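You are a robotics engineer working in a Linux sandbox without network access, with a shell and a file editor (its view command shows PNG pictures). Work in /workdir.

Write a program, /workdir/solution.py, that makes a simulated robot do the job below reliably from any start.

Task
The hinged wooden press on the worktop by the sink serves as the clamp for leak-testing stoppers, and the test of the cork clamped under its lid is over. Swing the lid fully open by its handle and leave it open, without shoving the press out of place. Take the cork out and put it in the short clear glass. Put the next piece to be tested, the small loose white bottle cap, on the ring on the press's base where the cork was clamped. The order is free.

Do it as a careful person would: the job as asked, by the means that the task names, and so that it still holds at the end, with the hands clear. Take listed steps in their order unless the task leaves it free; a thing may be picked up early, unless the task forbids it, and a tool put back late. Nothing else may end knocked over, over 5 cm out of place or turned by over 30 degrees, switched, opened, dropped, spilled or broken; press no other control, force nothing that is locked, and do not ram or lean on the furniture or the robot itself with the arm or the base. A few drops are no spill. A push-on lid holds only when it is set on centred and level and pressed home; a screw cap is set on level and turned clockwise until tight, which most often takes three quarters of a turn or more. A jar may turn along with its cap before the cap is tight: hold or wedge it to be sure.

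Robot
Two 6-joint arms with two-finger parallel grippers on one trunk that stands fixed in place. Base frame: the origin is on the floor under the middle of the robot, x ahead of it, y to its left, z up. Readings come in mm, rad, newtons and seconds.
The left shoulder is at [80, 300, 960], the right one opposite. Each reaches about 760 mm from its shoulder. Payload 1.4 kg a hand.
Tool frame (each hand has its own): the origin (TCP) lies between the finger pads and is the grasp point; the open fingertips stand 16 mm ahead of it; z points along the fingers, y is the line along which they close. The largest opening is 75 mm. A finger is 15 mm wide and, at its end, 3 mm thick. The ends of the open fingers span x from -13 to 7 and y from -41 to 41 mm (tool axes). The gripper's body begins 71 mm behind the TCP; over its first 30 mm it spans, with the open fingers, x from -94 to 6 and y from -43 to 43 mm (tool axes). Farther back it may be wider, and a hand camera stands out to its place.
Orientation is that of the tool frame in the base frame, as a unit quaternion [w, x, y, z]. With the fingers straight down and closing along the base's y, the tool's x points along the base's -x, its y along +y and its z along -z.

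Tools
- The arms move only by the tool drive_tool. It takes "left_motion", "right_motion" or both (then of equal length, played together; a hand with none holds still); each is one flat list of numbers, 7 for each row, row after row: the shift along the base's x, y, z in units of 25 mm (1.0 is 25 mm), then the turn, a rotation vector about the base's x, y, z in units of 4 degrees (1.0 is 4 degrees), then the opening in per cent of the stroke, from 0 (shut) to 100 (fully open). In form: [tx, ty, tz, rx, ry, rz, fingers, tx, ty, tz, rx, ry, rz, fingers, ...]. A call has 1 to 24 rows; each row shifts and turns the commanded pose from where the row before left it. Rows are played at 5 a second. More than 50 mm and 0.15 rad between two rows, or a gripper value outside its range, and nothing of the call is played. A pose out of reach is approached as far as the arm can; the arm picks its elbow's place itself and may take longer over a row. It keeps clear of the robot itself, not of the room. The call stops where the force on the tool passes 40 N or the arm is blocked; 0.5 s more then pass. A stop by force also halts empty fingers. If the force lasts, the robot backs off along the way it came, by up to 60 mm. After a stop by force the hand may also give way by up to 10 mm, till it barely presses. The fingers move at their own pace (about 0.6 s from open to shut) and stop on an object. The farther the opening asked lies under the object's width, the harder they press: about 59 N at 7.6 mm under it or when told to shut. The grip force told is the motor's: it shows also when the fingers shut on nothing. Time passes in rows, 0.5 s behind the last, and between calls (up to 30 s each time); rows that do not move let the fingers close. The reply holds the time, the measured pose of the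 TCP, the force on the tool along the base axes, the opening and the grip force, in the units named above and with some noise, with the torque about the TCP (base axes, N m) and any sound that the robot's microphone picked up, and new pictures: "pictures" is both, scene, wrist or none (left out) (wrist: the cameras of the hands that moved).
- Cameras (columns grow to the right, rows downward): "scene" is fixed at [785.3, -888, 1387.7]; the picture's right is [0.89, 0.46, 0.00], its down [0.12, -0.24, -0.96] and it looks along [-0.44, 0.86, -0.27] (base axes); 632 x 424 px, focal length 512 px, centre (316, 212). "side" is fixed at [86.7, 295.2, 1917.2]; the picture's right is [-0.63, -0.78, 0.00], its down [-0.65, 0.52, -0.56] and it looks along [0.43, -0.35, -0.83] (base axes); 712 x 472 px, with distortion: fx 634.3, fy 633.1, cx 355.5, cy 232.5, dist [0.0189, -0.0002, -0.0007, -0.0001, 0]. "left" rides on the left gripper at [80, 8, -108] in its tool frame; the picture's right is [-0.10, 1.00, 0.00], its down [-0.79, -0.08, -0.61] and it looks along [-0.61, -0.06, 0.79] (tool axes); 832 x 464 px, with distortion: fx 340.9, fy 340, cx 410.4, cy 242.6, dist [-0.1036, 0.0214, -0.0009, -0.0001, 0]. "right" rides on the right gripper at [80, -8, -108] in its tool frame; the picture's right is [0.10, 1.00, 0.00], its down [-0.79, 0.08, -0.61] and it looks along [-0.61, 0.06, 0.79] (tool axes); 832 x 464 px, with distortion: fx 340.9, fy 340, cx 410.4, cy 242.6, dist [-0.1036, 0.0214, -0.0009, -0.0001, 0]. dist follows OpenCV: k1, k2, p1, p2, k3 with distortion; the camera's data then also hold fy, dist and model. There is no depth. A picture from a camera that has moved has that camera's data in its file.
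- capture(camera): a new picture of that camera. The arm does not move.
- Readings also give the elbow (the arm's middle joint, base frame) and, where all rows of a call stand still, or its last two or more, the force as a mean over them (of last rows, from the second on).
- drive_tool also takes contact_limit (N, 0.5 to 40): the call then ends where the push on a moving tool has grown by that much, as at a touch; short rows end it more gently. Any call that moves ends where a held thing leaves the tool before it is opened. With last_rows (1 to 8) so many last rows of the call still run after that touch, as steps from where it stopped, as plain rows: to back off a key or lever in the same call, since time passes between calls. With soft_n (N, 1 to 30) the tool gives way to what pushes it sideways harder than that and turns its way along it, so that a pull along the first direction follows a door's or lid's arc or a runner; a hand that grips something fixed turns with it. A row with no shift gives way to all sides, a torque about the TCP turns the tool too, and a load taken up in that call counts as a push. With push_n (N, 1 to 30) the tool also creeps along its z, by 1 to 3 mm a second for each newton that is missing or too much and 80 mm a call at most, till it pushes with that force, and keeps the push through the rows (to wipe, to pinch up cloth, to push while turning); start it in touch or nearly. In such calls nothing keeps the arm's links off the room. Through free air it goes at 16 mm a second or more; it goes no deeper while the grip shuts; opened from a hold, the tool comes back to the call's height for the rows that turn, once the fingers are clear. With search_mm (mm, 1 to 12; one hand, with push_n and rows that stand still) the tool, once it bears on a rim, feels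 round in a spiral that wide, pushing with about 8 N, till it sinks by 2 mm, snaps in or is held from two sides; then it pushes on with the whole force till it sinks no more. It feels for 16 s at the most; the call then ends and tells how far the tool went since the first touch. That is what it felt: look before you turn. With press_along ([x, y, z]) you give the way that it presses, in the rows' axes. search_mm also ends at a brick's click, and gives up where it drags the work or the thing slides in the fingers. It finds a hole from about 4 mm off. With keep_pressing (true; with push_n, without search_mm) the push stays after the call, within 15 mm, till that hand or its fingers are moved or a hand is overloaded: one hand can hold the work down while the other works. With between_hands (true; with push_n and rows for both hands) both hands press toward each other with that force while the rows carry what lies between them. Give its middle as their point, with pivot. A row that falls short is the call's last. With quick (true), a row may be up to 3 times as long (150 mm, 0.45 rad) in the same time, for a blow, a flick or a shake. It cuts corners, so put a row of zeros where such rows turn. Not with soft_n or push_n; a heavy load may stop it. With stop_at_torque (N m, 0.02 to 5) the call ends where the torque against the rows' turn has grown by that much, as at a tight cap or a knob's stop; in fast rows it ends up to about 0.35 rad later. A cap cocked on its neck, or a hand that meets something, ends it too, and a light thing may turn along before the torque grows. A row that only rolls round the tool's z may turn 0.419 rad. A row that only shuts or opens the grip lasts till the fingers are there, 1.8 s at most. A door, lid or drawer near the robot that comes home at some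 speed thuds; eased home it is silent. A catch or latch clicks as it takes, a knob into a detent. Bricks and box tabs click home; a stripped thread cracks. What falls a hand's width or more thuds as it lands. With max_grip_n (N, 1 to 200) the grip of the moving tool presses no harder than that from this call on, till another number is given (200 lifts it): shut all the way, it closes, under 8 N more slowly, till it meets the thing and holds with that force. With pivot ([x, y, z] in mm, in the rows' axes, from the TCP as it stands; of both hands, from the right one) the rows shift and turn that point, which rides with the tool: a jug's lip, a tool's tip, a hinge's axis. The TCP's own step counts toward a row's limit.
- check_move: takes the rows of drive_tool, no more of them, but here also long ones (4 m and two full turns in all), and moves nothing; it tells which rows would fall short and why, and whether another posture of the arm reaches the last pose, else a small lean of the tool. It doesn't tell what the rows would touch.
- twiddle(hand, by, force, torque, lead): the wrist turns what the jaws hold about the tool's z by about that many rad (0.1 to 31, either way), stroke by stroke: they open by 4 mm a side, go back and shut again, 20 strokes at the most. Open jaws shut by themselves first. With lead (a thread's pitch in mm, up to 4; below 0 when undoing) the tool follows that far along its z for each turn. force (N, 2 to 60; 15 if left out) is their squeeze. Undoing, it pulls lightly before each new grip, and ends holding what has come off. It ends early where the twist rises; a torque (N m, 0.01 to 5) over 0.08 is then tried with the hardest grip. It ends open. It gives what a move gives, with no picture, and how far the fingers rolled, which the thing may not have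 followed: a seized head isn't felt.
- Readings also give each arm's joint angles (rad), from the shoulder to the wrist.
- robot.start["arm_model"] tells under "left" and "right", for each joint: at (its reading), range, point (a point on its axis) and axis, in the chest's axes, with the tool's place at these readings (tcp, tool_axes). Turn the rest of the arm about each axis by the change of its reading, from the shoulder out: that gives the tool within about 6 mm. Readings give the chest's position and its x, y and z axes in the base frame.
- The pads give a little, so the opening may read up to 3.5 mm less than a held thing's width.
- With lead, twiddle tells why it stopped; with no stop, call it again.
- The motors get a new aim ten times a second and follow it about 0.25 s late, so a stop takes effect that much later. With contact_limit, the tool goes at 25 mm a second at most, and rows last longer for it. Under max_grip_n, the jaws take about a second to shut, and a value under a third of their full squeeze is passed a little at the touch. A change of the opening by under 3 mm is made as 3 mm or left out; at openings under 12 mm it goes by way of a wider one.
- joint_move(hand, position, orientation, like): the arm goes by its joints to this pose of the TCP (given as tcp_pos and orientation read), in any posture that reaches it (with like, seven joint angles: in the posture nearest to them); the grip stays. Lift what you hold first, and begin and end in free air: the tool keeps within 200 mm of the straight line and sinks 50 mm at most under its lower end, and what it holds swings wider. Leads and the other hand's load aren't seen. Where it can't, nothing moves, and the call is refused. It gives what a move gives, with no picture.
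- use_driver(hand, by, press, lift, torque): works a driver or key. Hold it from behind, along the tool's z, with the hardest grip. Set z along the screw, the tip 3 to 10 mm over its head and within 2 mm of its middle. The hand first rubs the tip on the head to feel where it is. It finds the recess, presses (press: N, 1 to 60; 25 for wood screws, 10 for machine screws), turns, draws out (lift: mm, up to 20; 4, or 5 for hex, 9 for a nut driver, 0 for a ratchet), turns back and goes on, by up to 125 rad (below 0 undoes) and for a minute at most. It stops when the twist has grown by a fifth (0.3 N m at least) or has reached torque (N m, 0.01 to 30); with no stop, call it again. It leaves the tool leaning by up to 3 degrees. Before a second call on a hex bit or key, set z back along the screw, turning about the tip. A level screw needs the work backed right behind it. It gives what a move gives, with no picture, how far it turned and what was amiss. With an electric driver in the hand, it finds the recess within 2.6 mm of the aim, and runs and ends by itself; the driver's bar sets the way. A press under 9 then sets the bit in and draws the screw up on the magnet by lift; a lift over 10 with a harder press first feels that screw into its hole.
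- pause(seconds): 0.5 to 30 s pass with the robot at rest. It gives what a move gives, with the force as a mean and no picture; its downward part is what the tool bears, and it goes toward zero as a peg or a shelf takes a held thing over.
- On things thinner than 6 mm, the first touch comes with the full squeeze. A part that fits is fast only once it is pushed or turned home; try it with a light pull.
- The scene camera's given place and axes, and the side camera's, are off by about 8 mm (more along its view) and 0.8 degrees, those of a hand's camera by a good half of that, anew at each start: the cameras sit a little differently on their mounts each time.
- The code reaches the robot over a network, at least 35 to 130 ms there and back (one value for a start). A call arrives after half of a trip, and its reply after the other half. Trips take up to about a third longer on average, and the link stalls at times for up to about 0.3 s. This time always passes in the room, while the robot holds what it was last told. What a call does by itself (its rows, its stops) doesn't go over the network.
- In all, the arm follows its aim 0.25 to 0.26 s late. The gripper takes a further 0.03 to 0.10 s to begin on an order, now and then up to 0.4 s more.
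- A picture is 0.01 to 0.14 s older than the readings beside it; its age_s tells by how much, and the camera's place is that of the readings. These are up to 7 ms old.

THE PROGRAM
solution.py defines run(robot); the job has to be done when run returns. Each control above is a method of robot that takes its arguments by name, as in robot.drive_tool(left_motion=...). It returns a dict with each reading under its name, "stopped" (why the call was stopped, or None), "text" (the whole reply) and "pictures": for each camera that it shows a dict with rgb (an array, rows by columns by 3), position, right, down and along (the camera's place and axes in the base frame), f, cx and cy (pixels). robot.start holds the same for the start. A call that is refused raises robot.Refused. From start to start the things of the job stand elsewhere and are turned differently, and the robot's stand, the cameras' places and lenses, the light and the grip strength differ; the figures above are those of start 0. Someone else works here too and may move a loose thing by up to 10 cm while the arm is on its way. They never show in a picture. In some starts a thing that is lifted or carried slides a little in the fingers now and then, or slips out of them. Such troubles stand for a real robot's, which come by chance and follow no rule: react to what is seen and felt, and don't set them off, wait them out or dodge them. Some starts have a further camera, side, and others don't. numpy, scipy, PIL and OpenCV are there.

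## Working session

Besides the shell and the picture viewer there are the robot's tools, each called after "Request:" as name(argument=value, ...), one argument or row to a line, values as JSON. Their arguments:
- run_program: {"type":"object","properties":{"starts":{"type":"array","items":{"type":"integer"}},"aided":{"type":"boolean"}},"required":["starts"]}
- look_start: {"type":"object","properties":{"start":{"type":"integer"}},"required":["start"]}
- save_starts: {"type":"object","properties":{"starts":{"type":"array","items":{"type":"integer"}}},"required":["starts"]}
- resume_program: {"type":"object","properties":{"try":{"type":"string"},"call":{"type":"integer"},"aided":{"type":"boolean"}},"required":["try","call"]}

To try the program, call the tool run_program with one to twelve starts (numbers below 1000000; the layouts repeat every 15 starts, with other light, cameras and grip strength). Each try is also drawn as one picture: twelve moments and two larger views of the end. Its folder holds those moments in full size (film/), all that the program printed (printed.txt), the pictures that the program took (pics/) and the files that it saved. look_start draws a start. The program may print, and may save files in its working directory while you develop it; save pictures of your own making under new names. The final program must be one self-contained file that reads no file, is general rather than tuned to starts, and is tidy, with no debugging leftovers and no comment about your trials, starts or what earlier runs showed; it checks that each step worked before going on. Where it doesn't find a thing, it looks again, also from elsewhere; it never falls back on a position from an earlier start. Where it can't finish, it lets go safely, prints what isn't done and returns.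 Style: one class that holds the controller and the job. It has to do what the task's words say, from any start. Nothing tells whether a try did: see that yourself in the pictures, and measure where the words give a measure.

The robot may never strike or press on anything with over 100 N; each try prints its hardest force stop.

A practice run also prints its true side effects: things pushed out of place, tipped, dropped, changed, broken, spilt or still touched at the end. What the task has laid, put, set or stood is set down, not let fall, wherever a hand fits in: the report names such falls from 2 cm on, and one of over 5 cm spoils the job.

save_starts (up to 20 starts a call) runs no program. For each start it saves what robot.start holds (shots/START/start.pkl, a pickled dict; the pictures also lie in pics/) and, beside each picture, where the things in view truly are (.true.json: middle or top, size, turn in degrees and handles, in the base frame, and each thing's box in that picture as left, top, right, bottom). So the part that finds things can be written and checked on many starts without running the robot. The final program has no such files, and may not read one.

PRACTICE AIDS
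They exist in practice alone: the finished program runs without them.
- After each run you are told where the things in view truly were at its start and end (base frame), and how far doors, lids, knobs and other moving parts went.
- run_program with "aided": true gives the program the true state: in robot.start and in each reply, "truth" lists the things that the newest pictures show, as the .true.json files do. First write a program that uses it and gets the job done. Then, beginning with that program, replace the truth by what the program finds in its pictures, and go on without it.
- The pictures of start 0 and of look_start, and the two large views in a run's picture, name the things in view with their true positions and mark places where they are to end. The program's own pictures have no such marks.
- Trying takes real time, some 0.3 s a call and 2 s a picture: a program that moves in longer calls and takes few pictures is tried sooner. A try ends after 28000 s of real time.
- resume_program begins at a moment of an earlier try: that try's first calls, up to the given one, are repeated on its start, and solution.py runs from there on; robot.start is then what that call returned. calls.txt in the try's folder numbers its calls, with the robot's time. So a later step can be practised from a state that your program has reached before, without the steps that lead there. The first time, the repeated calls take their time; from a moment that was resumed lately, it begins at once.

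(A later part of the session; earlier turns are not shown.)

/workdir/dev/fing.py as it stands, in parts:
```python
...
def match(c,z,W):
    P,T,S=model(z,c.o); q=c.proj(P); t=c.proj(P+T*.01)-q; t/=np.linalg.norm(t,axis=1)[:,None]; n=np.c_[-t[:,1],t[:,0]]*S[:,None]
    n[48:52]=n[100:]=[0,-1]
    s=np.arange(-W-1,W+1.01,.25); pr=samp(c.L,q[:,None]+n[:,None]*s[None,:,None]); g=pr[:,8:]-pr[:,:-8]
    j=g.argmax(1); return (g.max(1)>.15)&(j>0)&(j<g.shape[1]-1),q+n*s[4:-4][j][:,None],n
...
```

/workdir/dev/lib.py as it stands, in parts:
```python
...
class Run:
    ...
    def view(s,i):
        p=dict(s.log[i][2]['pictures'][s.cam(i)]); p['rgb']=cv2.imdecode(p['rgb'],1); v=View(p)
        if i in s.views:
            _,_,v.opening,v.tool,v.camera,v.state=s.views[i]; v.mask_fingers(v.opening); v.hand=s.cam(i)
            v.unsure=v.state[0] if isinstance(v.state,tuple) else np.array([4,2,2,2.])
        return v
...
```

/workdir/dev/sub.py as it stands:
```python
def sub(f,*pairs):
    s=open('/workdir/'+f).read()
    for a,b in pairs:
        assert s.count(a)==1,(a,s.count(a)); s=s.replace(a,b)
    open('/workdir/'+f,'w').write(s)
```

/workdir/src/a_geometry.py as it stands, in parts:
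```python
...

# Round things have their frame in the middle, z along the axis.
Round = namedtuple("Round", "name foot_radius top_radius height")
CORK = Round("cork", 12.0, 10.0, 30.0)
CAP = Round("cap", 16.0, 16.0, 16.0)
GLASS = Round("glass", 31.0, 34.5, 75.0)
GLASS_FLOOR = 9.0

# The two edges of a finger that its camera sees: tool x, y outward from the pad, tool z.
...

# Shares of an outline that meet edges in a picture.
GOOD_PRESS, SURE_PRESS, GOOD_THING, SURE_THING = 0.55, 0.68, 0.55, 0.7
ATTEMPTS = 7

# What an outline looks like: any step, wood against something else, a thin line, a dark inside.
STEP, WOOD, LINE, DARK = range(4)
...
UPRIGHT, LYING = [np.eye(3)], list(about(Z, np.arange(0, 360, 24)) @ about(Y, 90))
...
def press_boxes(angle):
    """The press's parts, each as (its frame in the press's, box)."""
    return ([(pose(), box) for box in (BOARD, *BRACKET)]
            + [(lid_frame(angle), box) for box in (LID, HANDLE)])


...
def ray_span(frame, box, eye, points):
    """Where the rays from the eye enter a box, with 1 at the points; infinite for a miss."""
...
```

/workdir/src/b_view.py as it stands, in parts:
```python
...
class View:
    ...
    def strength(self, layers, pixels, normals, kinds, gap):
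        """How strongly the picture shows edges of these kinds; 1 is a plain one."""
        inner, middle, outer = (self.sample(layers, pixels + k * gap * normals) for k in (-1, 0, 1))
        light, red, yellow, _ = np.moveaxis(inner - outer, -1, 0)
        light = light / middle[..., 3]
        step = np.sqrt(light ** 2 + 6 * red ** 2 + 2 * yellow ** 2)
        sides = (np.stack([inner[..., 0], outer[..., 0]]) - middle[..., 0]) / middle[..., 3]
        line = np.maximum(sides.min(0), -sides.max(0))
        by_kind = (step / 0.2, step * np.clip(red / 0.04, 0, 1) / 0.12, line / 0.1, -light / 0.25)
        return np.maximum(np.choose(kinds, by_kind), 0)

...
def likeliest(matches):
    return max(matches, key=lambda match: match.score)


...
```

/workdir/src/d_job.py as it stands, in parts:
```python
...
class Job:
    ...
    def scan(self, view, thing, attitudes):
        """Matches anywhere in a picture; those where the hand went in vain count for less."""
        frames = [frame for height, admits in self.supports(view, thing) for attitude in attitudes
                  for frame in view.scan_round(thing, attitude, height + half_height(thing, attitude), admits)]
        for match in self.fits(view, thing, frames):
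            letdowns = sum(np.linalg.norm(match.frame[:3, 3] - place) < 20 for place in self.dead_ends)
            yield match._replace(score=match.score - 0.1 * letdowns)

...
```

```bash
cd /workdir; cat src/d_job.py
```

```text
Plan = namedtuple("Plan", "cost hand path")
Hold = namedtuple("Hold", "hand thing frame width")


class Setback(Exception):
    """A step did not work out and may be tried again."""


class PressLost(Setback):
    """The press has to be found afresh before the next try."""


class Job:
    """The controller and the job."""

    def __init__(self, robot):
        self.robot = robot
        self.reading = dict(robot.start)
        self.fixed_cameras = [name for name in robot.start["pictures"] if name not in HANDS]
        self.arms = {hand: Arm(robot.start, hand) for hand in HANDS}
        self.command = {hand: self.arms[hand].posture(self.read_pose(hand)) for hand in HANDS}
        self.opening = dict.fromkeys(HANDS, STROKE)
        self.told_mount, self.mount, self.mount_score = {}, {}, {}
        for hand in HANDS:
            camera = View(robot.start["pictures"][hand]).camera
            self.told_mount[hand] = self.mount[hand] = np.linalg.inv(self.read_pose(hand)) @ camera
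            self.mount_score[hand] = 0.5
            self.hand_view(hand, robot.start)
        self.working = None  # the hand that is not parked
        self.press, self.lid = None, LID_ON_CORK
        self.places, self.hints = {}, {}  # things' poses, and where lost things were last
        self.dead_ends = []  # places where a thing was not to be had
        self.hold = None

    # ---- moving ----

    def read_pose(self, hand):
        w, *vector = self.reading[f"{hand}_orientation"]
        return pose(Rotation.from_quat([*vector, w]).as_matrix(), self.reading[f"{hand}_tcp_pos"])

    def tool(self, hand):
        return self.arms[hand].corrected(self.read_pose(hand))

    def drive(self, hand, commands, pace=18, **options):
        """Ease through postures at up to so many mm a row, and watch for stops and a lost load."""
        arm = self.arms[hand]
        nodes = np.vstack([self.command[hand], commands])
        shifts, turns = steps_between(arm.forward(nodes)[0])
        lengths = np.max([np.linalg.norm(shifts, axis=1) / pace, np.linalg.norm(turns, axis=1) / 7,
                          np.abs(np.diff(nodes, axis=0)).max(1) * 4 / pace], 0)
        marks = np.r_[0, np.cumsum(lengths + 1e-6)]
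        calls = 1 + int(marks[-1] / 15)
        eased = (1 - np.cos(np.linspace(0, np.pi, 2 + int(1.55 * marks[-1] / calls)))) / 2
        for call in range(calls):
            part = interp1d(marks / marks[-1], nodes, axis=0)((call + eased) / calls)
            shifts, turns = steps_between(arm.forward(part)[0])
            rows = np.c_[shifts / 25, turns / 4, np.full(len(turns), 100 * self.opening[hand] / STROKE)]
            reply = self.robot.drive_tool(**{f"{hand}_motion": rows.ravel().tolist()}, **options)
            self.reading.update(reply)
            fell_short = reply["stopped"] or any("reach" in name for name in reply)
            self.command[hand] = arm.posture(self.read_pose(hand)) if fell_short else part[-1]
            if reply["stopped"]:
                self.reading.update(self.robot.pause(seconds=1))
            self.check_hold()
            if reply["stopped"]:
                raise Setback(f"the {hand} hand was stopped: {reply['stopped']}")

    def check_hold(self):
        if self.hold and self.reading[f"{self.hold.hand}_opening"] < self.hold.width / 2:
            lost, self.hold = self.hold, None
            self.hints[lost.thing] = self.tool(lost.hand)[:3, 3]
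            raise Setback(f"the {lost.thing.name} slipped out of the fingers")

    def steer(self, hand, postures, pace=18):
        """Go through postures, telling each joint to go farther by what holds it back."""
        arm = self.arms[hand]
        here, goals = arm.posture(self.read_pose(hand)), postures - arm.offsets
        way = np.clip(np.diff(goals, axis=0, prepend=[here]) / 0.2, -1, 1)
        lag = self.command[hand] - here
        steady = lag - np.clip(lag, -1.4 * arm.PLAY, 1.4 * arm.PLAY)
        self.drive(hand, np.clip(goals + way * arm.PLAY + steady, arm.low, arm.high), pace)

    def glide(self, hand, goal, within=None):
        """Go straight to a pose; with a tolerance, make up for what the arm misses it by."""
        for _ in range(3 if within else 1):
            (shift,), (swing,) = steps_between(np.array([self.tool(hand), goal]))
            if within and np.linalg.norm(shift) < within:
                break
            left = np.linspace(1, 0, 2 + int(np.linalg.norm(shift) / 15))[1:, None]
            path = pose(turn(-left * swing) @ goal[:3, :3], goal[:3, 3] - left * shift)
            self.steer(hand, self.arms[hand].solve(path)[0])

    def travel(self, hand, goal):
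        """Go to a pose by the joints, on a curve that bulges away from what is in the way."""
        if self.working not in (None, hand):
            self.park(self.working)
        self.working, arm = hand, self.arms[hand]
        start, end = arm.solve(np.array([self.tool(hand), goal]))[0]
        bulges = np.random.default_rng(0).normal(size=(160, 1, 6)) * np.linspace(0, 16, 160)[:, None, None]
        share = np.linspace(0, 1, 17)[1:, None]
        curves = np.clip(start + share * (end - start) + 4 * share * (1 - share) * bulges, arm.low, arm.high)
        tight = self.tightness(hand, curves.reshape(-1, 6), STROKE, 40, 35).reshape(len(curves), -1)
        best = np.argmin(np.mean(tight ** 3, 1) + np.linalg.norm(bulges, axis=(1, 2)) / 400)
        if tight[best, 1:-2].max() >= 1:
            raise Setback(f"the {hand} hand has no free way")
        self.steer(hand, curves[best], 26 if self.hold else 40)

    def park(self, hand):
        """Draw a hand back to where it is out of the way and overlooks the worktop."""
        base = self.arms[hand].points[0]
        heading = -10 * np.sign(base[1])
        place = (*(base + about(Z, heading) @ X * 250)[:2], WORKTOP + 185)
        self.working = None
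        self.opening[hand] = 0 if self.hold and self.hold.hand == hand else STROKE
        self.travel(hand, pose(leaning(heading, 36), place))
        self.working = None

    def grip(self, hand, opening, **options):
        """Move the fingers, wait till they rest and return their opening."""
        self.opening[hand] = opening
        before = np.inf
        for _ in range(6):
            self.drive(hand, self.command[hand], **options)
            now = self.reading[f"{hand}_opening"]
            if abs(now - opening) < 1 or abs(now - before) < 0.7:
                break
            before = now
        return now

    # ---- planning ----

    def distance(self, points, lid, handled):
        """How far points are from everything known, but for the thing being handled."""
        gaps = [points[..., 2] - WORKTOP]
        if self.press is not None:
            gaps += [box_distance(self.press @ frame, box, points)
                     for frame, box in press_boxes(lid) if box is not handled]
        for thing, frame in self.places.items():
            if thing is GLASS:
                gaps.append(glass_distance(frame, points))
            elif thing is not handled:
                gaps.append(np.linalg.norm(points - frame[:3, 3], axis=-1) - 18)
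        return np.min(gaps, 0)

    def tightness(self, hand, joints, opening, finger_room, body_room=20, lid=None, handled=None):
        """How much of the room it should have the arm lacks in each posture; 1 is a touch."""
        lid = self.lid if lid is None else lid
        fingers, balls, radii = self.arms[hand].bulk(joints, opening)
        fingers, balls = (self.distance(points, lid, handled) for points in (fingers, balls))
        room = np.minimum(fingers.min(1) / finger_room, (balls - radii).min(1) / body_room)
        return np.maximum(1 - room, 0)

    def choose(self, hand, paths, dislike, opening, finger_room, lid=None, handled=None):
        """The path that best keeps clear of things and of the joints' limits."""
        count, length = paths.shape[:2]
        joints, slack = self.arms[hand].solve(paths.reshape(-1, 4, 4))
        tight = self.tightness(hand, joints, opening, np.resize(finger_room, len(joints)),
                               lid=lid if lid is None else np.tile(lid, count), handled=handled)
        strain = 3 * tight ** 2 + np.maximum(1 - slack / 12, 0) ** 2
        strain[(slack < 0) | (tight >= 1)] = np.inf
        cost = strain.reshape(count, length).max(1) + dislike
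        return Plan(cost.min(), hand, paths[np.argmin(cost)])

    @staticmethod
    def best(plans, purpose):
        plan = min(plans, key=lambda plan: plan.cost)
        if np.isinf(plan.cost):
            raise Setback(f"no hand can {purpose}")
        return plan

    def plan_look(self, hand, spot, height):
        side, lean, back = grid((-30, 0, 30), np.arange(20, 61, 5), (130, 170, 210, 260)).T
        poses = backed(pose(leaning(self.arms[hand].heading(spot) + side, lean), spot), back)
        too_low = np.maximum(WORKTOP + height - poses[:, 2, 3], 0)
        dislike = (side / 60) ** 2 + ((back - 190) / 150) ** 2 + lean / 60 + too_low / 10
        return self.choose(hand, poses[:, None], dislike + 0.3 * (hand != self.working), STROKE, 45)

    def plan_swing(self, hand):
        """A way to hold the handle from the side through the swing, in the press's frame."""
        angles = np.linspace(self.lid, LID_OPEN - 8, 25)
        share = np.linspace(0, 1, len(angles))
        ways = grid((-1, 1), (210, 225, 240), (-25, -15, -5, 5), (5, 15, 25, 35), (0, 10, 20, 30))
        side, radius, first, last, roll = ways.T[:, :, None]
        slant = first + (last - first) * share
        dip = roll * share - 12 * (1 - share)  # at first the wrist is held above the glass's height
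        axes = about(X, 90 - 90 * side) @ about(-Z, side * slant) @ about(X, side * dip) @ np.c_[-X, Z, Y]
        places = radius[..., None] * X + Z * (HANDLE[0][2] + HANDLE[1][2]) / 2
        swings = backed(self.press @ lid_frame(angles) @ pose(axes, places), -3)
        paths = np.hstack([backed(swings[:, :1], 75), swings[:, ::3], backed(swings[:, -1:], 60)])
        lids = np.r_[self.lid, angles[::3], LID_OPEN]
        dislike = ((roll / 45) ** 2 + (first / 90) ** 2 + (last / 90) ** 2).ravel()
        plan = self.choose(hand, paths, dislike, HANDLE_OPENING, 15, lids, HANDLE)
        chosen = np.argmin(np.abs(paths - plan.path).sum((1, 2, 3)))
        return plan._replace(path=np.linalg.inv(self.press) @ swings[chosen])

    def grasp(self, thing, axes):
        """The tool pose that takes a standing thing by its top, and a lying one low down."""
        frame = self.places[thing]
        places = frame[:3, 3] - axes @ FINGERTIP
        lowest = frame[2, 3] - half_height(thing, frame) + max(3.5, thing.height * abs(frame[2, 2]) - 13.5)
        places[..., 2] = lowest - (axes @ FINGER_CORNER)[..., 2]
        return pose(axes, places)

    def plan_pick(self, hand, thing, liked_lean):
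        frame = self.places[thing]
        heading = self.arms[hand].heading(frame[:3, 3])
        sides = np.arange(-60, 61, 10)
        if abs(frame[2, 2]) < 0.7:  # a lying thing is taken along or across its axis
            sides = bearing(frame[:3, 2]) - heading + grid((-6, 0, 6), (0, 90, 180, 270)).sum(1)
            sides = (sides + 180) % 360 - 180
        side, lean = grid(sides, np.arange(14, 67, 2)).T
        paths = backed(self.grasp(thing, leaning(heading + side, lean))[:, None], (70, 35, 0))
        dislike = (side / 50) ** 2 + ((lean - liked_lean) / 15) ** 2
        return self.choose(hand, paths, dislike, PICK_OPENING, (20, 8, 3), handled=thing)

    def rest_pose(self, hold, spot, axes):
        """The tool pose that rests the held thing on a spot."""
        carried = pose(axes) @ hold.frame
        places = spot - carried[..., :3, 3]
        places[..., 2] = np.maximum(places[..., 2] + half_height(hold.thing, carried),
                                    spot[2] + 2 - (axes @ FINGER_CORNER)[..., 2])
        return pose(axes, places)

    def plan_set_down(self, hold, spot):
        side, lean = grid(np.arange(-40, 41, 10), np.arange(14, 67, 1)).T
        axes = leaning(self.arms[hold.hand].heading(spot) + side, lean)
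        paths = backed(self.rest_pose(hold, spot, axes)[:, None], (60, 30, 0))
        tilt = np.degrees(np.arcsin(np.minimum(np.abs((axes @ hold.frame[:3, 2])[:, 2]), 1)))
        dislike = (side / 50) ** 2 + (np.minimum(tilt, 90 - tilt) / 10) ** 2
        return self.choose(hold.hand, paths, dislike, hold.width + 12, (20, 8, 2), handled=hold.thing)

    def plan_into_glass(self, hold):
        """The way in that brings the cork lowest while the fingers still fit."""
        rim = self.places[GLASS][:3, 3] + Z * GLASS.height / 2
        side, lean, ahead, depth = grid((-20, 0, 20), np.arange(17, 58, 4), np.arange(-9, 13, 3),
                                        np.arange(5, 30, 2)).T
        heading = self.arms[hold.hand].heading(rim) + side
        places = rim + about(Z, heading) @ X * ahead[:, None] - np.outer(depth, Z)
        goals = pose(leaning(heading, lean), places)
        paths = np.stack([shifted(goals, np.outer(depth + 55, Z)), shifted(goals, 15 * Z), goals], 1)
        dislike = (side / 50) ** 2 + ((goals @ hold.frame)[:, 2, 3] - WORKTOP) / 10
        return self.choose(hold.hand, paths, dislike, hold.width + 3.5, (20, 2, 2), handled=CORK)

    def plan_fetch(self, hand, thing):
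        """A way to take a thing such that the same hand can bring it where it belongs."""
        axes = leaning(0, 40)
        hold = Hold(hand, thing, np.linalg.inv(self.grasp(thing, axes)) @ self.places[thing],
                    2 * thing.foot_radius)
        onward = self.plan_into_glass(hold) if thing is CORK else self.plan_set_down(hold, self.ring())
        plan = self.plan_pick(hand, thing, max(40, np.degrees(np.arccos(-onward.path[-1, 2, 2]))))
        return plan._replace(cost=plan.cost + onward.cost)

    # ---- seeing ----

    def hand_view(self, hand, reply):
        """A hand's picture, with its camera set right by where it shows the fingers."""
        view = View(reply["pictures"][hand])
        opening = self.reading[f"{hand}_opening"]
        view.hand, view.tool = hand, view.camera @ np.linalg.inv(self.told_mount[hand])
        view.read_tool = view.tool
        if self.mount_score[hand] < 0.8 and opening > STROKE / 2:
            match = view.settle(lambda eye: finger_outline(opening), view.tool,
                                np.array([0.3, 0.3, 0.3, 4, 4, 4, 0]))
            if match.score > self.mount_score[hand]:
                self.mount[hand] = np.linalg.inv(match.frame) @ match.view.camera
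                self.mount_score[hand] = match.score
        self.set_right(view)
        view.mask_fingers(opening)
        return view

    def set_right(self, view):
        """Give a hand's view the pose that follows from what is known of that arm's errors."""
        arm = self.arms[view.hand]
        view.tool = arm.corrected(view.read_tool)
        view.camera, view.unsure = view.tool @ self.mount[view.hand], arm.doubt(view.tool)
< truncated lines 276-326 >
... swing])
        seen = match.frame[:3, 3] + (arm.corrected(view.read_tool) - view.tool)[:3, 3]
        arm.shift[:2] += self.press[:2, 3] - seen[:2]
        self.press, self.lid = pose(match.frame[:3, :3], (*self.press[:2, 3], seen[2])), angle
        self.set_right(view)
        return match

    def watch_press(self, hand, angles=()):
        """A hand's view of the press, which has to be in sight."""
        view = self.look(hand)
        if not self.sight_press(view, angles):
            raise PressLost("the press is not where it was")
        return view

    def supports(self, view, thing):
        """The heights that a thing may rest on, each with a test of places in plain view there."""
        def in_the_open(places):
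            return np.all([ray_span(self.press @ frame, box, view.eye, places) > 1
                           for frame, box in press_boxes(self.lid)], 0)

        def on_worktop(places):
            inside = np.all((places[:, :2] > WORK_AREA[0]) & (places[:, :2] < WORK_AREA[1]), 1)
            feet = places * (1, 1, 0) + Z * (WORKTOP + 10)
            beside = box_distance(self.press, BOARD, feet) > thing.foot_radius - 8
            return inside & beside & in_the_open(places)

        def on_board(places):
            x, y, _ = to_frame(self.press, places).T
            return (x > BOARD[0][0] + 12) & (x < BOARD[1][0]) & (np.abs(y) < BOARD[1][1])

        if thing is GLASS or self.lid < 90:
            return [(WORKTOP, on_worktop)]
        return [(WORKTOP, on_worktop), (WORKTOP + BOARD[1][2], on_board)]

    @staticmethod
    def looks_like(thing, match):
        if match.score < GOOD_THING or match.seen < 0.55:
            return False
        top = match.frame[:3, 3] + grid((-4, 0, 4), (-4, 0, 4), [half_height(thing, match.frame)])
        brown = match.view.brownness(top).mean()
        return thing is GLASS or (brown > 0.4) == (thing is CORK)

    def fits(self, view, thing, frames):
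        """The matches near these poses that look like the thing."""
        shape = partial(round_outline, thing)
        matches = [view.settle(shape, frame, view.doubt(6, 8), 2) for frame in frames]
        return [match for match in matches if self.looks_like(thing, match)]

    def scan(self, view, thing, attitudes):
        """Matches anywhere in a picture; those where the hand went in vain count for less."""
        frames = [frame for height, admits in self.supports(view, thing) for attitude in attitudes
                  for frame in view.scan_round(thing, attitude, height + half_height(thing, attitude), admits)]
        for match in self.fits(view, thing, frames):
            letdowns = sum(np.linalg.norm(match.frame[:3, 3] - place) < 20 for place in self.dead_ends)
            yield match._replace(score=match.score - 0.1 * letdowns)

    def sight(self, view, thing):
        """Bring a thing's pose up to date, near where it was or else anywhere in the picture."""
        matches = self.fits(view, thing, [self.places[thing]]) if thing in self.places else []
        if not matches or matches[0].score < SURE_THING:
            matches += [match for match in self.scan(view, thing, UPRIGHT) if match.score > SURE_THING]
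        if not matches:
            return None
        self.places[thing] = likeliest(matches).frame
        return likeliest(matches)

    def forget(self, thing):
        """Give up a thing's place, and have the next search for it begin there."""
        frame = self.places.pop(thing)
        self.hints.setdefault(thing, frame[:3, 3])
        self.dead_ends.append(frame[:3, 3])
        return frame

    def track(self, view, thing):
        """Sight a thing that the hand is closing in on; it must still be about where it was."""
        before = self.places[thing][:3, 3]
        match = self.sight(view, thing)
        if not match:
            self.forget(thing)
            raise Setback(f"the {thing.name} is not where it was")
        if np.linalg.norm(match.frame[:3, 3] - before) > 25:
            raise Setback(f"the {thing.name} stands elsewhere")
        return match

    def turn_to(self, spot, height=125):
        """Bring a hand's camera to bear on a spot, and return that hand."""
        hands = [self.hold.hand] if self.hold else HANDS
        plan = self.best([self.plan_look(hand, spot, height) for hand in hands], "look there")
        self.opening[plan.hand] = 0 if self.hold else STROKE
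        self.travel(plan.hand, plan.path[0])
        return plan.hand

    def locate(self, thing):
        """Search the worktop for a thing whose place is not known."""
        if thing in self.places:
            return
        matches, attitudes = [], UPRIGHT if thing is GLASS else UPRIGHT + LYING
        for spot in search_spots(self.hints.get(thing)):
            matches += self.scan(self.observe(self.turn_to(spot)), thing, attitudes)
            if matches and likeliest(matches).score > SURE_THING:
                break
        if not matches:
            raise Setback(f"the {thing.name} is not to be seen")
        self.places[thing] = likeliest(matches).frame

    def sight_hold(self, view):
        """Bring the held thing's pose in the fingers up to date."""
        match = view.settle(partial(round_outline, self.hold.thing), view.tool @ self.hold.frame,
                            np.array([6, 6, 6, 3, 3, 4, 0]))
        if match.score > GOOD_THING:
            frame = np.linalg.inv(view.tool) @ view.camera @ np.linalg.inv(match.view.camera) @ match.frame
            self.hold = self.hold._replace(frame=frame)
        return match

    def view_glass(self):
        """Look at the glass from close by, and search for it if it is no longer there."""
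        for _ in range(3):
            self.locate(GLASS)
            with contextlib.suppress(Setback):
                return self.track(self.observe(self.turn_to(self.places[GLASS][:3, 3])), GLASS)
        raise Setback("the glass is not to be seen from close by")

    def cork_in_glass(self):
        match = self.view_glass()
        floor = grid(*[np.arange(-24, 25, 2)] * 2, [GLASS_FLOOR + 11 - GLASS.height / 2])
        floor = floor[np.linalg.norm(floor[:, :2], axis=1) < 24]
        return np.mean(match.view.brownness(floor + match.frame[:3, 3]) > 0.5) > 0.12

    def ring(self):
        return to_world(self.press, RING)

    def on_ring(self, thing, within):
        if thing not in self.places:
            return False
        x, y, z = to_frame(self.press, self.places[thing][:3, 3]) - RING
        return np.hypot(x, y) < within and z > 0

    # ---- handling ----

    def swing(self, plan):
        """Take the handle with a grip light enough to slide on it, and lead the lid over."""
        hand = plan.hand
        self.opening[hand] = HANDLE_OPENING
        self.travel(hand, backed(self.press @ plan.path[0], 75))
        try:
            self.watch_press(hand)
            path = self.best([self.plan_swing(hand)], "swing the lid").path
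            for back in (60, 25, 0):
                if back < 60:
                    self.watch_press(hand)
                self.glide(hand, backed(self.press @ path[0], back))
            self.glide(hand, self.press @ path[0], within=3)
            self.grip(hand, 0, max_grip_n=HANDLE_GRIP)
            if not self.lead_handle(hand, self.press @ path):
                self.lead_handle(hand, self.press @ path[::-1])
                raise PressLost("the lid did not come along")
            self.lid = LID_OPEN
        finally:
            self.grip(hand, 70, max_grip_n=200)  # the far finger eases the lid onto its stop
            self.glide(hand, backed(self.tool(hand), 60))

    def lead_handle(self, hand, path):
        """Follow the handle's path from where the hand is; tell whether it got to the end."""
        for _ in range(3):
            if self.reading[f"{hand}_opening"] < 10:
                break
            node = np.argmin(np.linalg.norm(path[:-1, :3, 3] - self.tool(hand)[:3, 3], axis=1))
            with contextlib.suppress(Setback):
                self.steer(hand, self.arms[hand].solve(path[node + 1:])[0], 22)
                return True
        return False

    def pick(self, thing, plan):
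        hand, axes = plan.hand, plan.path[-1, :3, :3]
        self.opening[hand] = PICK_OPENING
        self.travel(hand, plan.path[0])
        try:
            for back in (45, 18, 0, 0):
                self.track(self.observe(hand) if back else self.look(hand), thing)
                self.glide(hand, backed(self.grasp(thing, axes), back), within=None if back else 3)
            frame = self.forget(thing)
            width = self.grip(hand, 0, max_grip_n=CARRY_GRIP)
            if not 12 < width < 38:
                self.grip(hand, PICK_OPENING)
                raise Setback(f"the fingers missed the {thing.name}")
            frame = np.linalg.inv(self.tool(hand)) @ frame
            frame[1, 3] = 0  # the fingers centre it
            self.hold, self.dead_ends = Hold(hand, thing, frame, width), []
        finally:
            self.glide(hand, backed(self.tool(hand), 70))

    def let_go(self, gap):
        hold, self.hold = self.hold, None
        self.hints[hold.thing] = self.tool(hold.hand)[:3, 3]
        self.grip(hold.hand, hold.width + gap)

    def set_down(self, spot):
        """Rest the held thing on a spot that is given in the press's frame."""
        hand, thing = self.hold.hand, self.hold.thing
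        plan = self.best([self.plan_set_down(self.hold, to_world(self.press, spot))], "set it down there")
        axes = plan.path[-1, :3, :3]
        self.travel(hand, plan.path[0])
        try:
            for back in (35, 14, -1):
                self.sight_hold(self.watch_press(hand))
                goal = backed(self.rest_pose(self.hold, to_world(self.press, spot), axes), back)
                self.glide(hand, goal)
            self.glide(hand, goal, within=3)
            self.let_go(14)
            self.places[thing] = pose(place=to_world(self.press, spot) + Z * thing.height / 2)
        finally:
            self.glide(hand, backed(self.tool(hand), 60))

    def lower_into_glass(self):
        hand, width = self.hold.hand, self.hold.width
        plan = self.best([self.plan_into_glass(self.hold)], "reach into the glass")
        goal = shifted(plan.path[-1], -self.places[GLASS][:3, 3])
        self.travel(hand, plan.path[0])
        try:
            for above in (plan.path[0, 2, 3] - plan.path[-1, 2, 3] - 15, 25, 10):
                view = self.look(hand)
                self.sight_hold(view)
                self.track(view, GLASS)
                self.glide(hand, shifted(goal, self.places[GLASS][:3, 3] + Z * above))
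            self.glide(hand, shifted(goal, self.places[GLASS][:3, 3]), within=2.5)
            self.let_go(3.5)
            self.grip(hand, width)  # fingers that bear on the wall would lift the glass
        finally:
            here = self.tool(hand)
            self.glide(hand, shifted(here, Z * (plan.path[0, 2, 3] - here[2, 3])))

    def fetch(self, thing):
        """Get a thing into a hand that can deliver it, if need be by way of the other hand."""
        if self.hold:
            return
        self.locate(thing)
        plan = min((self.plan_fetch(hand, thing) for hand in HANDS), key=lambda plan: plan.cost)
        if np.isfinite(plan.cost):
            return self.pick(thing, plan)
        plan = min((self.plan_pick(hand, thing, 40) for hand in HANDS), key=lambda plan: plan.cost)
        if np.isinf(plan.cost):
            self.forget(thing)
            raise Setback(f"no hand can take the {thing.name}")
        self.pick(thing, plan)
        self.set_down(SPARE_SPOT)
        raise Setback(f"the {thing.name} is now on the press's base, for the other hand")

    # ---- the job ----

    def survey(self):
        for hand in HANDS:
            self.park(hand)
        self.find_press()
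        for hand in HANDS:
            view = self.observe(hand)
            for thing in (GLASS, CAP):
                if thing not in self.places:
                    self.sight(view, thing)
        self.locate(GLASS)

    def open_lid(self):
        if self.lid < LID_OPEN:
            self.swing(self.best([self.plan_swing(hand) for hand in HANDS], "swing the lid"))
        self.watch_press(self.turn_to(self.ring()), (LID_ON_CORK, LID_OPEN - 12, LID_OPEN))
        if self.lid < LID_OPEN:
            raise Setback("the lid is not fully open")
        self.places[CORK] = pose(place=self.ring() + Z * CORK.height / 2)

    def move_cork(self):
        if self.hold:
            self.locate(GLASS)
        elif CORK in self.places:
            self.view_glass()
        elif self.cork_in_glass():
            return
        self.fetch(CORK)
        self.lower_into_glass()
        if not self.cork_in_glass():
            raise Setback("the cork is not in the glass")

    def move_cap(self):
        if self.on_ring(CORK, 35):
            raise Setback("the cork is still on the ring")
        if not self.hold:
            self.locate(CAP)
        if not self.on_ring(CAP, 12):
            self.fetch(CAP)
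            self.set_down(RING)
        self.track(self.watch_press(self.turn_to(self.ring())), CAP)
        if not self.on_ring(CAP, 12):
            raise Setback("the cap is not on the ring")

    def free_hands(self):
        """Put down on the worktop what could not be delivered."""
        if self.hold:
            spots = [spot for spot in search_spots() if spot[0] < WORK_AREA[:, 0].mean()]
            plan = self.best([self.plan_set_down(self.hold, spot) for spot in spots], "put it down")
            self.travel(plan.hand, plan.path[0])
            self.glide(plan.hand, plan.path[-1], within=3)
            self.let_go(14)
            self.glide(plan.hand, plan.path[0])

    def withdraw(self):
        if self.working:
            self.park(self.working)

    def attempt(self, step):
        """Try a step till it works; tell whether it did."""
        press_lost = False
        for _ in range(ATTEMPTS):
            try:
                if press_lost:
                    self.find_press()
                step()
                return True
            except (Setback, self.robot.Refused) as why:
                print(f"Setback: {why}")
                press_lost = isinstance(why, PressLost)
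        return False

    def run(self):
        opened = self.attempt(self.survey) and self.attempt(self.open_lid)
        undone = [] if opened else ["the lid is not open"]
        for step, lack in ((self.move_cork, "the cork is not in the glass"),
                           (self.move_cap, "the cap is not on the ring")):
            if not (opened and not self.hold and self.attempt(step)):
                undone.append(lack)
                self.attempt(self.free_hands)
        if not self.attempt(self.withdraw):
            undone.append("a hand is not drawn back")
        print("Not done: " + "; ".join(undone) if undone else "Done.")


def run(robot):
    Job(robot).run()
```

```bash
cd /workdir; sed -n 272,330p src/d_job.py; cat dev/wrap.py; cat dev/drop.py; cat dev/tr.sh; cat dev/summ.py; cat dev/endglass.py; cat dev/sub.py
```

```text
        """Give a hand's view the pose that follows from what is known of that arm's errors."""
        arm = self.arms[view.hand]
        view.tool = arm.corrected(view.read_tool)
        view.camera, view.unsure = view.tool @ self.mount[view.hand], arm.doubt(view.tool)

    def look(self, camera):
        reply = self.robot.capture(camera=camera)
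        return self.hand_view(camera, reply) if camera in HANDS else View(reply["pictures"][camera])

    def observe(self, hand):
        """A hand's view, set right by the press if that is in sight."""
        view = self.look(hand)
        if self.press is not None:
            self.sight_press(view, least_seen=0.4)
        return view

    def spot_press(self, view, angle):
        """The best match for the press anywhere in a picture, or None."""
        shape, doubt = partial(press_outline, angle), view.doubt(12, 6)
        matches = [view.settle(shape, frame, doubt, 2) for frame in view.scan_press(angle)]
        matches = [match for match in matches if match.seen > 0.5]
        if not matches:
            return None
        for _ in range(2):
            matches.append(view.settle(shape, likeliest(matches).frame, doubt))
        return likeliest(matches) if likeliest(matches).score > GOOD_PRESS else None

    def find_press(self):
        """Find the press afresh: by the fixed cameras, which tell best how it is turned, or a hand."""
        self.withdraw()
        elsewhere = ([self.turn_to(spot, 190)] for spot in search_spots())
        for cameras in itertools.chain([self.fixed_cameras, HANDS[:1], HANDS[1:]], elsewhere):
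            views = [self.look(camera) for camera in cameras]
            for angle in dict.fromkeys((self.lid, LID_ON_CORK, LID_OPEN)):
                matches = [match for match in (self.spot_press(view, angle) for view in views) if match]
                if matches:
                    mean = np.average([match.frame for match in matches], 0,
                                      [match.score - GOOD_PRESS for match in matches])
                    self.press, self.lid = pose(squared(mean[:3, :3]), (*mean[:2, 3], WORKTOP)), angle
                    return
        raise Setback("the press is not to be seen")

    def sight_press(self, view, angles=(), least_seen=0.25):
        """Fit the press and its lid near where they were, and learn the arm's errors from it."""
        matches = []
        for level in (6, 20):
            matches += [(view.settle(partial(press_outline, angle), self.press, view.doubt(level, 0.3)), angle)
                        for angle in angles or [self.lid]]
            match, angle = max(matches, key=lambda pair: pair[0].score)
            if match.score > SURE_PRESS or match.seen < least_seen:
                break
        if match.score < GOOD_PRESS or match.seen < least_seen:
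            return None
        arm, swing = self.arms[view.hand], turn_between(view.camera[:3, :3], match.view.camera[:3, :3])
        arm.learn(view.tool, np.r_[WORKTOP - match.frame[2, 3], swing])
        seen = match.frame[:3, 3] + (arm.corrected(view.read_tool) - view.tool)[:3, 3]
        arm.shift[:2] += self.press[:2, 3] - seen[:2]
        self.press, self.lid = pose(match.frame[:3, :3], (*self.press[:2, 3], seen[2])), angle
        self.set_right(view)


# ---- development logging ----
import pickle, traceback, time as _time
np.set_printoptions(precision=1, suppress=True, linewidth=200)
_LOG, _EV, _TXT = [], [], []
def _say(*a): _TXT.append(' '.join(str(x) for x in a))
class _Rec:
    def __init__(s, r):
        s.r = r; s.start = r.start; s.Refused = r.Refused; s.truth = {}; s.said = {}; s.note('start', {}, r.start)
    def note(s, n, k, r):
        r2 = dict(r)
        if r.get('pictures'):
            r2['pictures'] = {c: {**p, 'rgb': cv2.imencode('.png', np.ascontiguousarray(p['rgb']))[1]} for c, p in r['pictures'].items()}
        _LOG.append((n, k, r2))
        for t in r.get('truth') or []:
            if t['name'] in ('bottle cork', 'lid', 'rum glass', 'plantain press', 'plantain press lid') and t['centre'][0] < 820: s.truth[t['name']] = t
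    def news(s):
        now = {a: (t['centre'], t.get('now', t.get('tilt'))) for a, t in s.truth.items()}
        out = {a: v for a, v in now.items() if s.said.get(a) != v}; s.said = now; return out or ''
    def __getattr__(s, n):
        def f(**k):
            r = getattr(s.r, n)(**k); s.note(n, k, r)
            if n == 'drive_tool':
                h = 'left' if 'left_motion' in k else 'right'
                _say(f"#{len(_LOG)-1} t{r['time_s']:.1f} {h} rows {len(k[h+'_motion'])//7} pos {r[h+'_tcp_pos']} F {r[h+'_ft_force']} open {r[h+'_opening']} {r[h+'_grip_force']}", r['stopped'] or '', [v for a, v in r.items() if 'reach' in a or 'sound' in a or 'heard' in a] or '')
            elif n == 'capture': _say(f"#{len(_LOG)-1} capture {k['camera']}", s.news())
            return r
        return f
def _spy(name, show):
    old = getattr(Job, name)
    def new(self, *a, **k):
        t = _time.process_time()
        try: out = old(self, *a, **k)
        except Setback as e:
            _say('   ', name, 'SETBACK', e); raise
        _say('   ', name, show(self, out, *a), f'[{_time.process_time()-t:.1f}s]'); return out
    setattr(Job, name, new)
def _m(kind, m, extra=None):
    if not m: return f'{kind} none'
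    _EV.append((m.view.index, kind, extra, m.frame, m.view.camera, m.score))
    return f'{kind} #{m.view.index} score {m.score:.2f} seen {m.seen:.2f} at {m.frame[:3,3]} up {m.frame[2,2]:.1f} yaw {bearing(m.frame[:3,0]):.1f}'
def _p(s, p, *a):
    g = p.path[-1]
    return f'{p.hand} cost {p.cost:.2f} goal {g[:3,3]} lean {np.degrees(np.arccos(-g[2,2])):.0f} head {bearing(g[:3,2]):.0f}'
_look = Job.look
def _look2(self, c):
    v = _look(self, c); v.index = len(_LOG) - 1
    if c in HANDS: _note(self, v)
    return v
def _note(s, v): _EV.append((v.index, 'view', s.reading[v.hand + '_opening'], v.tool, v.camera, (v.unsure, s.press, s.lid, {k.name: f for k, f in s.places.items()}, s.hold and (s.hold.thing.name, s.hold.frame))))
def _sp(s, m, v, *a):
    _note(s, v); return _m('press', m, s.lid) + f' lid {s.lid} offs {s.arms[v.hand].offsets}'
Job.look = _look2
_spy('sight', lambda s, m, v, t, *a: _m(t.name, m))
_spy('sight_press', _sp)
_spy('spot_press', lambda s, m, v, a: _m('press', m, a))
_spy('sight_hold', lambda s, m, v: _m(s.hold.thing.name, m) + f' in tool {s.hold.frame[:3,3]} axis {s.hold.frame[:3,2]*10}')
_scan = Job.scan
def _scan2(self, view, thing, att):
    t = _time.process_time(); ms = list(_scan(self, view, thing, att))
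    _say('    scan', len(att), _m(thing.name, likeliest(ms) if ms else None), sorted(round(float(m.score), 2) for m in ms)[::-1][:4], f'[{_time.process_time()-t:.1f}s]'); return ms
Job.scan = _scan2
_spy('cork_in_glass', lambda s, r: r)
for _n in ('plan_pick', 'plan_set_down', 'plan_into_glass', 'plan_look', 'plan_swing'): _spy(_n, _p)
_glide = Job.glide
def _glide2(self, hand, goal, within=None):
    _glide(self, hand, goal, within); _TXT[-1] += f' err {self.tool(hand)[:3,3] - goal[:3,3]}'
Job.glide = _glide2
def run(robot):
    job = None
    try:
        job = Job(_Rec(robot)); job.run()
        print('mount', np.round(list(job.mount_score.values()), 2) * 100, 'time', job.reading['time_s'], 'calls', len(_LOG))
    except Exception:
        print(traceback.format_exc()[-1500:])
    finally:
        pickle.dump((_LOG, _EV), open('log.pkl', 'wb')); open('trace.txt', 'w').write('\n'.join(_TXT) + '\n')


# ---- development: make the load fall once ----
_hand_on = _Rec.__getattr__
_init = Job.__init__
def _init2(self, robot):
    robot.job = self
    robot.rng = np.random.default_rng(int(abs(robot.start['pictures']['scene']['position'][0] * 100)))
    robot.left = {'cork': 1, 'cap': 1}
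    _init(self, robot)
Job.__init__ = _init2
def _dropping(s, n):
    f = _hand_on(s, n)
    if n != 'drive_tool': return f
    def g(**k):
        hold = s.job.hold
        if hold:
            s.victim = hold.thing.name; s.left[s.victim] -= 1
            if s.left[s.victim] == -1:
                key = hold.hand + '_motion'; rows = k[key]; cut = s.rng.integers(2, len(rows) // 7 - 1)
                rows = rows[:7 * cut + 14]; rows[-1] = rows[-8] = 55; f(**{key: rows})
                r = dict(f(**{key: [0] * 7})); r['stopped'] = 'forced drop'
                print('DROP', s.victim, r[hold.hand + '_tcp_pos'])
                return r
        return f(**k)
    return g
_Rec.__getattr__ = _dropping
#!/bin/bash
# tr.sh run from to
awk -v a=${2:-0} -v b=${3:-9999} '/^#/{n=substr($1,2)+0} n>=a&&n<=b' /workdir/runs/$1/trace.txt | grep -v plan_look | sed 's/plantain //g; s/\.0\b//g; s/; the commanded.*//; s/ \[0\.[0-9]s\]//' | cut -c1-${4:-170}
from lib import *
import re
for d in sorted(sum([glob.glob(f'/workdir/runs/{a}*') for a in sys.argv[1:]],[])):
    name=d.split('/')[-1]; L,E=pickle.load(open(d+'/log.pkl','rb')); T={}
    for n,k,r in L:
        for t in r.get('truth') or []:
            if t.get('centre',[999])[0]<820: T[t['name']]=t
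    tr=open(d+'/trace.txt').read()
    def lo(p):
        v=[float(x) for x in re.findall(p+r' #\d+ score (\S+)',tr)]; return f'{min(v):.2f}/{np.median(v):.2f}' if v else '-'
    errs=np.array([[float(x) for x in m.split()] for m in re.findall(r'err \[([^\]]*)\]',tr)])
    s=f"{name} spot {lo('spot_press press')}({tr.count('spot_press press none')}) press {lo('sight_press press')}({tr.count('sight_press press none')}) glass {lo('sight glass')}({tr.count('glass none')}) cork {lo('sight cork')}({tr.count('cork none')}) cap {lo('sight cap')}({tr.count('cap none')}) hold {lo('sight_hold [a-z]*')} errz {errs[:,2].min()},{errs[:,2].max()}"
    if 'bottle cork' in T: s+=f" cork-glass {np.subtract(T['bottle cork']['centre'],T['rum glass']['centre'])}"
    print(s)
# crops of the last look at the glass of each run
from lib import *
ims=[]
for d in sorted(sum([glob.glob(f'/workdir/runs/{a}*') for a in sys.argv[1:]],[])):
    R=Run(d.split('/')[-1])
    j,kind,extra,f,c,sc=[e for e in R.ev if e[1]=='glass'][-1]
    v=R.view(j); v.camera=c; u,w=np.int32(v.project(f[:3,3]))
    im=cv2.copyMakeBorder(np.ascontiguousarray((255*(v.rgb[...,::-1]/255)**.8).astype(np.uint8)),100,100,100,100,0)[w:w+200,u:u+200]
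    im=cv2.resize(im,(260,260)); cv2.putText(im,d.split('/')[-1],(3,15),0,.5,(0,255,255),1); ims.append(im)
while len(ims)%4: ims.append(ims[0]*0)
cv2.imwrite('m1.png',np.vstack([np.hstack(ims[i:i+4]) for i in range(0,len(ims),4)]))
def sub(f,*pairs):
    s=open('/workdir/'+f).read()
    for a,b in pairs:
        assert s.count(a)==1,(a,s.count(a)); s=s.replace(a,b)
    open('/workdir/'+f,'w').write(s)
```

```bash
cd /workdir; cp -r src dev/src_v3; cd dev; python3 - <<'EOF'
from sub import sub
sub('src/a_geometry.py',
('''# Round things have their frame in the middle, z along the axis.
Round = namedtuple("Round", "name foot_radius top_radius height")
CORK = Round("cork", 12.0, 10.0, 30.0)
CAP = Round("cap", 16.0, 16.0, 16.0)
GLASS = Round("glass", 31.0, 34.5, 75.0)
GLASS_FLOOR = 9.0
''','''# A match's score is the share of an outline that meets edges in the picture.
KEPT_PRESS, FOUND_PRESS, SURE_PRESS = 0.47, 0.55, 0.68

# Round things have their frame in the middle, z along the axis.
Round = namedtuple("Round", "name foot_radius top_radius height least_score sure_score")
CORK = Round("cork", 12.0, 10.0, 30.0, 0.58, 0.72)
CAP = Round("cap", 16.0, 16.0, 16.0, 0.5, 0.7)
GLASS = Round("glass", 31.0, 34.5, 75.0, 0.42, 0.63)
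GLASS_BOX, GLASS_FLOOR = ((-30, -30, -38), (30, 30, 38), 0), 9.0
'''),
('''
# Shares of an outline that meet edges in a picture.
GOOD_PRESS, SURE_PRESS, GOOD_THING, SURE_THING = 0.55, 0.68, 0.55, 0.7
ATTEMPTS = 7
''','''ATTEMPTS = 7
'''))
sub('src/b_view.py',('line / 0.1,','line / 0.08,'))
sub('src/d_job.py',
('likeliest(matches).score > GOOD_PRESS','likeliest(matches).score > FOUND_PRESS'),
('[match.score - GOOD_PRESS for','[match.score - FOUND_PRESS for'),
('if match.score < GOOD_PRESS or match.seen < least_seen','if match.score < KEPT_PRESS or match.seen < least_seen'),
('''            return np.all([ray_span(self.press @ frame, box, view.eye, places) > 1
                           for frame, box in press_boxes(self.lid)], 0)
''','''            covers = [(self.press @ frame, box) for frame, box in press_boxes(self.lid)]
            if GLASS in self.places and thing is not GLASS:
                covers.append((self.places[GLASS], GLASS_BOX))
            return np.all([ray_span(*cover, view.eye, places) > 1 for cover in covers], 0)
'''),
('if match.score < GOOD_THING or match.seen < 0.55','if match.score < thing.least_score or match.seen < 0.55'),
('''            yield match._replace(score=match.score - 0.1 * letdowns)
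''','''            lying = abs(match.frame[2, 2]) < 0.7
            if match.seen > 0.8:
                yield match._replace(score=match.score - 0.1 * letdowns - 0.06 * lying)
'''),
('''        if not matches or matches[0].score < SURE_THING:
            matches += [match for match in self.scan(view, thing, UPRIGHT) if match.score > SURE_THING]
''','''        if not matches or matches[0].score < thing.sure_score:
            matches += [match for match in self.scan(view, thing, UPRIGHT)
                        if match.score > thing.sure_score]
'''),
('likeliest(matches).score > SURE_THING','likeliest(matches).score > thing.sure_score'),
('if match.score > GOOD_THING:','if match.score > self.hold.thing.least_score:'),
('> 0.5) > 0.12','> 0.5) > 0.2'),
)
EOF
cd /workdir; grep -n "GOOD_\|SURE_THING" src/*; cat dev/lib.py; cat dev/show.py; ls runs | tail -5; cat dev/t25.py
```

```text
import sys, glob, pickle, json, time
src=''.join(open(f).read() for f in sorted(glob.glob('/workdir/src/*.py')))
exec(compile(src,'src','exec'))
from mont import mont
from functools import partial
np.set_printoptions(precision=1,suppress=True,linewidth=170)
def qmat(q): return Rotation.from_quat([*q[1:],q[0]]).as_matrix()
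def pics(run):
    out=[]; last={}
    for i,(tag,r) in enumerate(pickle.load(open(f'/workdir/runs/{run}/log.pkl','rb'))):
        last.update(r)
        for c,p in r.get('pictures',{}).items(): out.append((i,c,p,dict(last)))
    return out
def mk(c,p,l,fix=None):
    if c not in HANDS: return View(p)
    v=View(p); v.tool=pose(qmat(l[c+'_orientation']),l[c+'_tcp_pos']); v.opening=l[c+'_opening']
    if fix is not None:
        v.camera=v.tool@fix[c]@np.linalg.inv(v.tool)@v.camera; v.mask_fingers(v.opening)
    return v
def calib(v):
    m=v.settle(lambda e:finger_outline(v.opening),v.tool,np.array([.3,.3,.3,4,4,4,0]))
    return np.linalg.inv(m.frame)@m.view.camera@np.linalg.inv(v.camera)@v.tool,m
def draw(m,shape,gam=.7,im=None):
    v=m.view
    if im is None: im=np.ascontiguousarray((255*(v.rgb[...,::-1]/255)**gam).astype(np.uint8))
    o,_=v.visible(shape,m.frame)
    if len(o.kinds):
        q,n=v.trace(o,m.frame); off,st=v.edges(q,n,o.kinds,1); g=np.minimum(st,1)**2*np.exp(-(off/1.5)**2)
        for a,k in zip(q,g): cv2.circle(im,tuple(np.int32(a+.5)),1,(0,255,0) if k>.4 else (0,0,255),-1)
    return im
PT=pose(turn(Z*210),(677,56,920))
class Run:
    def __init__(s,name):
        s.dir=glob.glob(f'/workdir/runs/{name}*')[0]; s.log,s.ev=pickle.load(open(s.dir+'/log.pkl','rb')); s.views={e[0]:e for e in s.ev if e[1]=='view'}
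        s.caps=[i for i,(n,k,r) in enumerate(s.log) if n=='capture']
    def cam(s,i): return s.log[i][1]['camera']
    def view(s,i):
        p=dict(s.log[i][2]['pictures'][s.cam(i)]); p['rgb']=cv2.imdecode(p['rgb'],1); v=View(p)
        if i in s.views:
            _,_,v.opening,v.tool,v.camera,v.state=s.views[i]; v.mask_fingers(v.opening); v.hand=s.cam(i)
            v.unsure=v.state[0] if isinstance(v.state,tuple) else np.array([4,2,2,2.])
        return v
    def truth(s,i):
        T={}
        for n,k,r in s.log[:i+1]:
            for t in r.get('truth') or []:
                if t.get('centre',[999])[0]<820: T[t['name']]=t
        return T
    def pic(s,i):
        v=s.view(i); im=np.ascontiguousarray((255*(v.rgb[...,::-1]/255)**.7).astype(np.uint8)); txt=f'{s.dir[-12:]} #{i}'
        for j,kind,extra,f,c,sc in s.ev:
            if j==i and kind!='view':
                w=copy.copy(v); w.camera=c; sh=partial(press_outline,extra) if kind=='press' else partial(round_outline,THING[kind])
                draw(Match(f,w,sc,1),sh,im=im); txt+=f' {kind} {sc:.2f}'
        cv2.putText(im,txt,(4,455 if im.shape[0]>460 else 20),0,.7,(0,255,255),2); return im
THING=dict(cork=CORK,cap=CAP,glass=GLASS); TN={'bottle cork':CORK,'lid':CAP,'rum glass':GLASS}
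from lib import *
ims=[]
for a in sys.argv[2:]:
    if ':' in a: r=Run(a.split(':')[0]); a=a.split(':')[1]
    ims+=[r.pic(i) for i in (r.caps if a=='' else [int(a)])]
c=int(sys.argv[1]); mont(ims,'m1.png',c,min(832,1900//c))
017_start47
017_start48
017_start49
017_start50
017_start51
from lib import *
import re
rows=[]
for d in sorted(sum([glob.glob(f'/workdir/runs/{a}*') for a in sys.argv[1:]],[])):
    name=d.split('/')[-1]; R=Run(name); G=list({e[0]:e for e in R.ev if e[1]=='glass' and e[5]>.55}.values())
    tr=open(d+'/trace.txt').read(); yes=[int(x) for x in re.findall(r'sight glass #(\d+).*\n\s+cork_in_glass True',tr)]
    end=G[-1][3][:3,3]
    for i,kind,extra,f,c,sc in G:
        v=R.view(i)
        if v.state[4] or v.opening<70 or np.linalg.norm(f[:3,3]-v.eye)>340 or (yes and i>yes[0]): continue
        v.camera=c
        floor = grid(*[np.arange(-24, 25, 2)] * 2, [GLASS_FLOOR + 11 - GLASS.height / 2]); floor = floor[np.linalg.norm(floor[:, :2], axis=1) < 24]+f[:3,3]
        old=np.mean(v.brownness(floor)>.5)
        red=v.sample(v.coarse[...,1],v.project(floor)); ring=v.sample(v.coarse[...,1],v.project(f[:3,3]+circle(-Z*37.5,50,0,40).points))
        rows.append((i in yes,old,np.percentile(red,88)-np.median(ring),np.percentile(red,88)-np.percentile(red,15),name,i))
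for y in (False,True):
    r=[x for x in rows if x[0]==y]; a=np.array([x[1:4] for x in r]); print(y,len(r)); print(np.percentile(a,(0,5,50,95,100),axis=0).T*100)
    print([(x[4],x[5]) for x in sorted(r,key=lambda x:x[2]*(1 if y else -1))[:3]])
```

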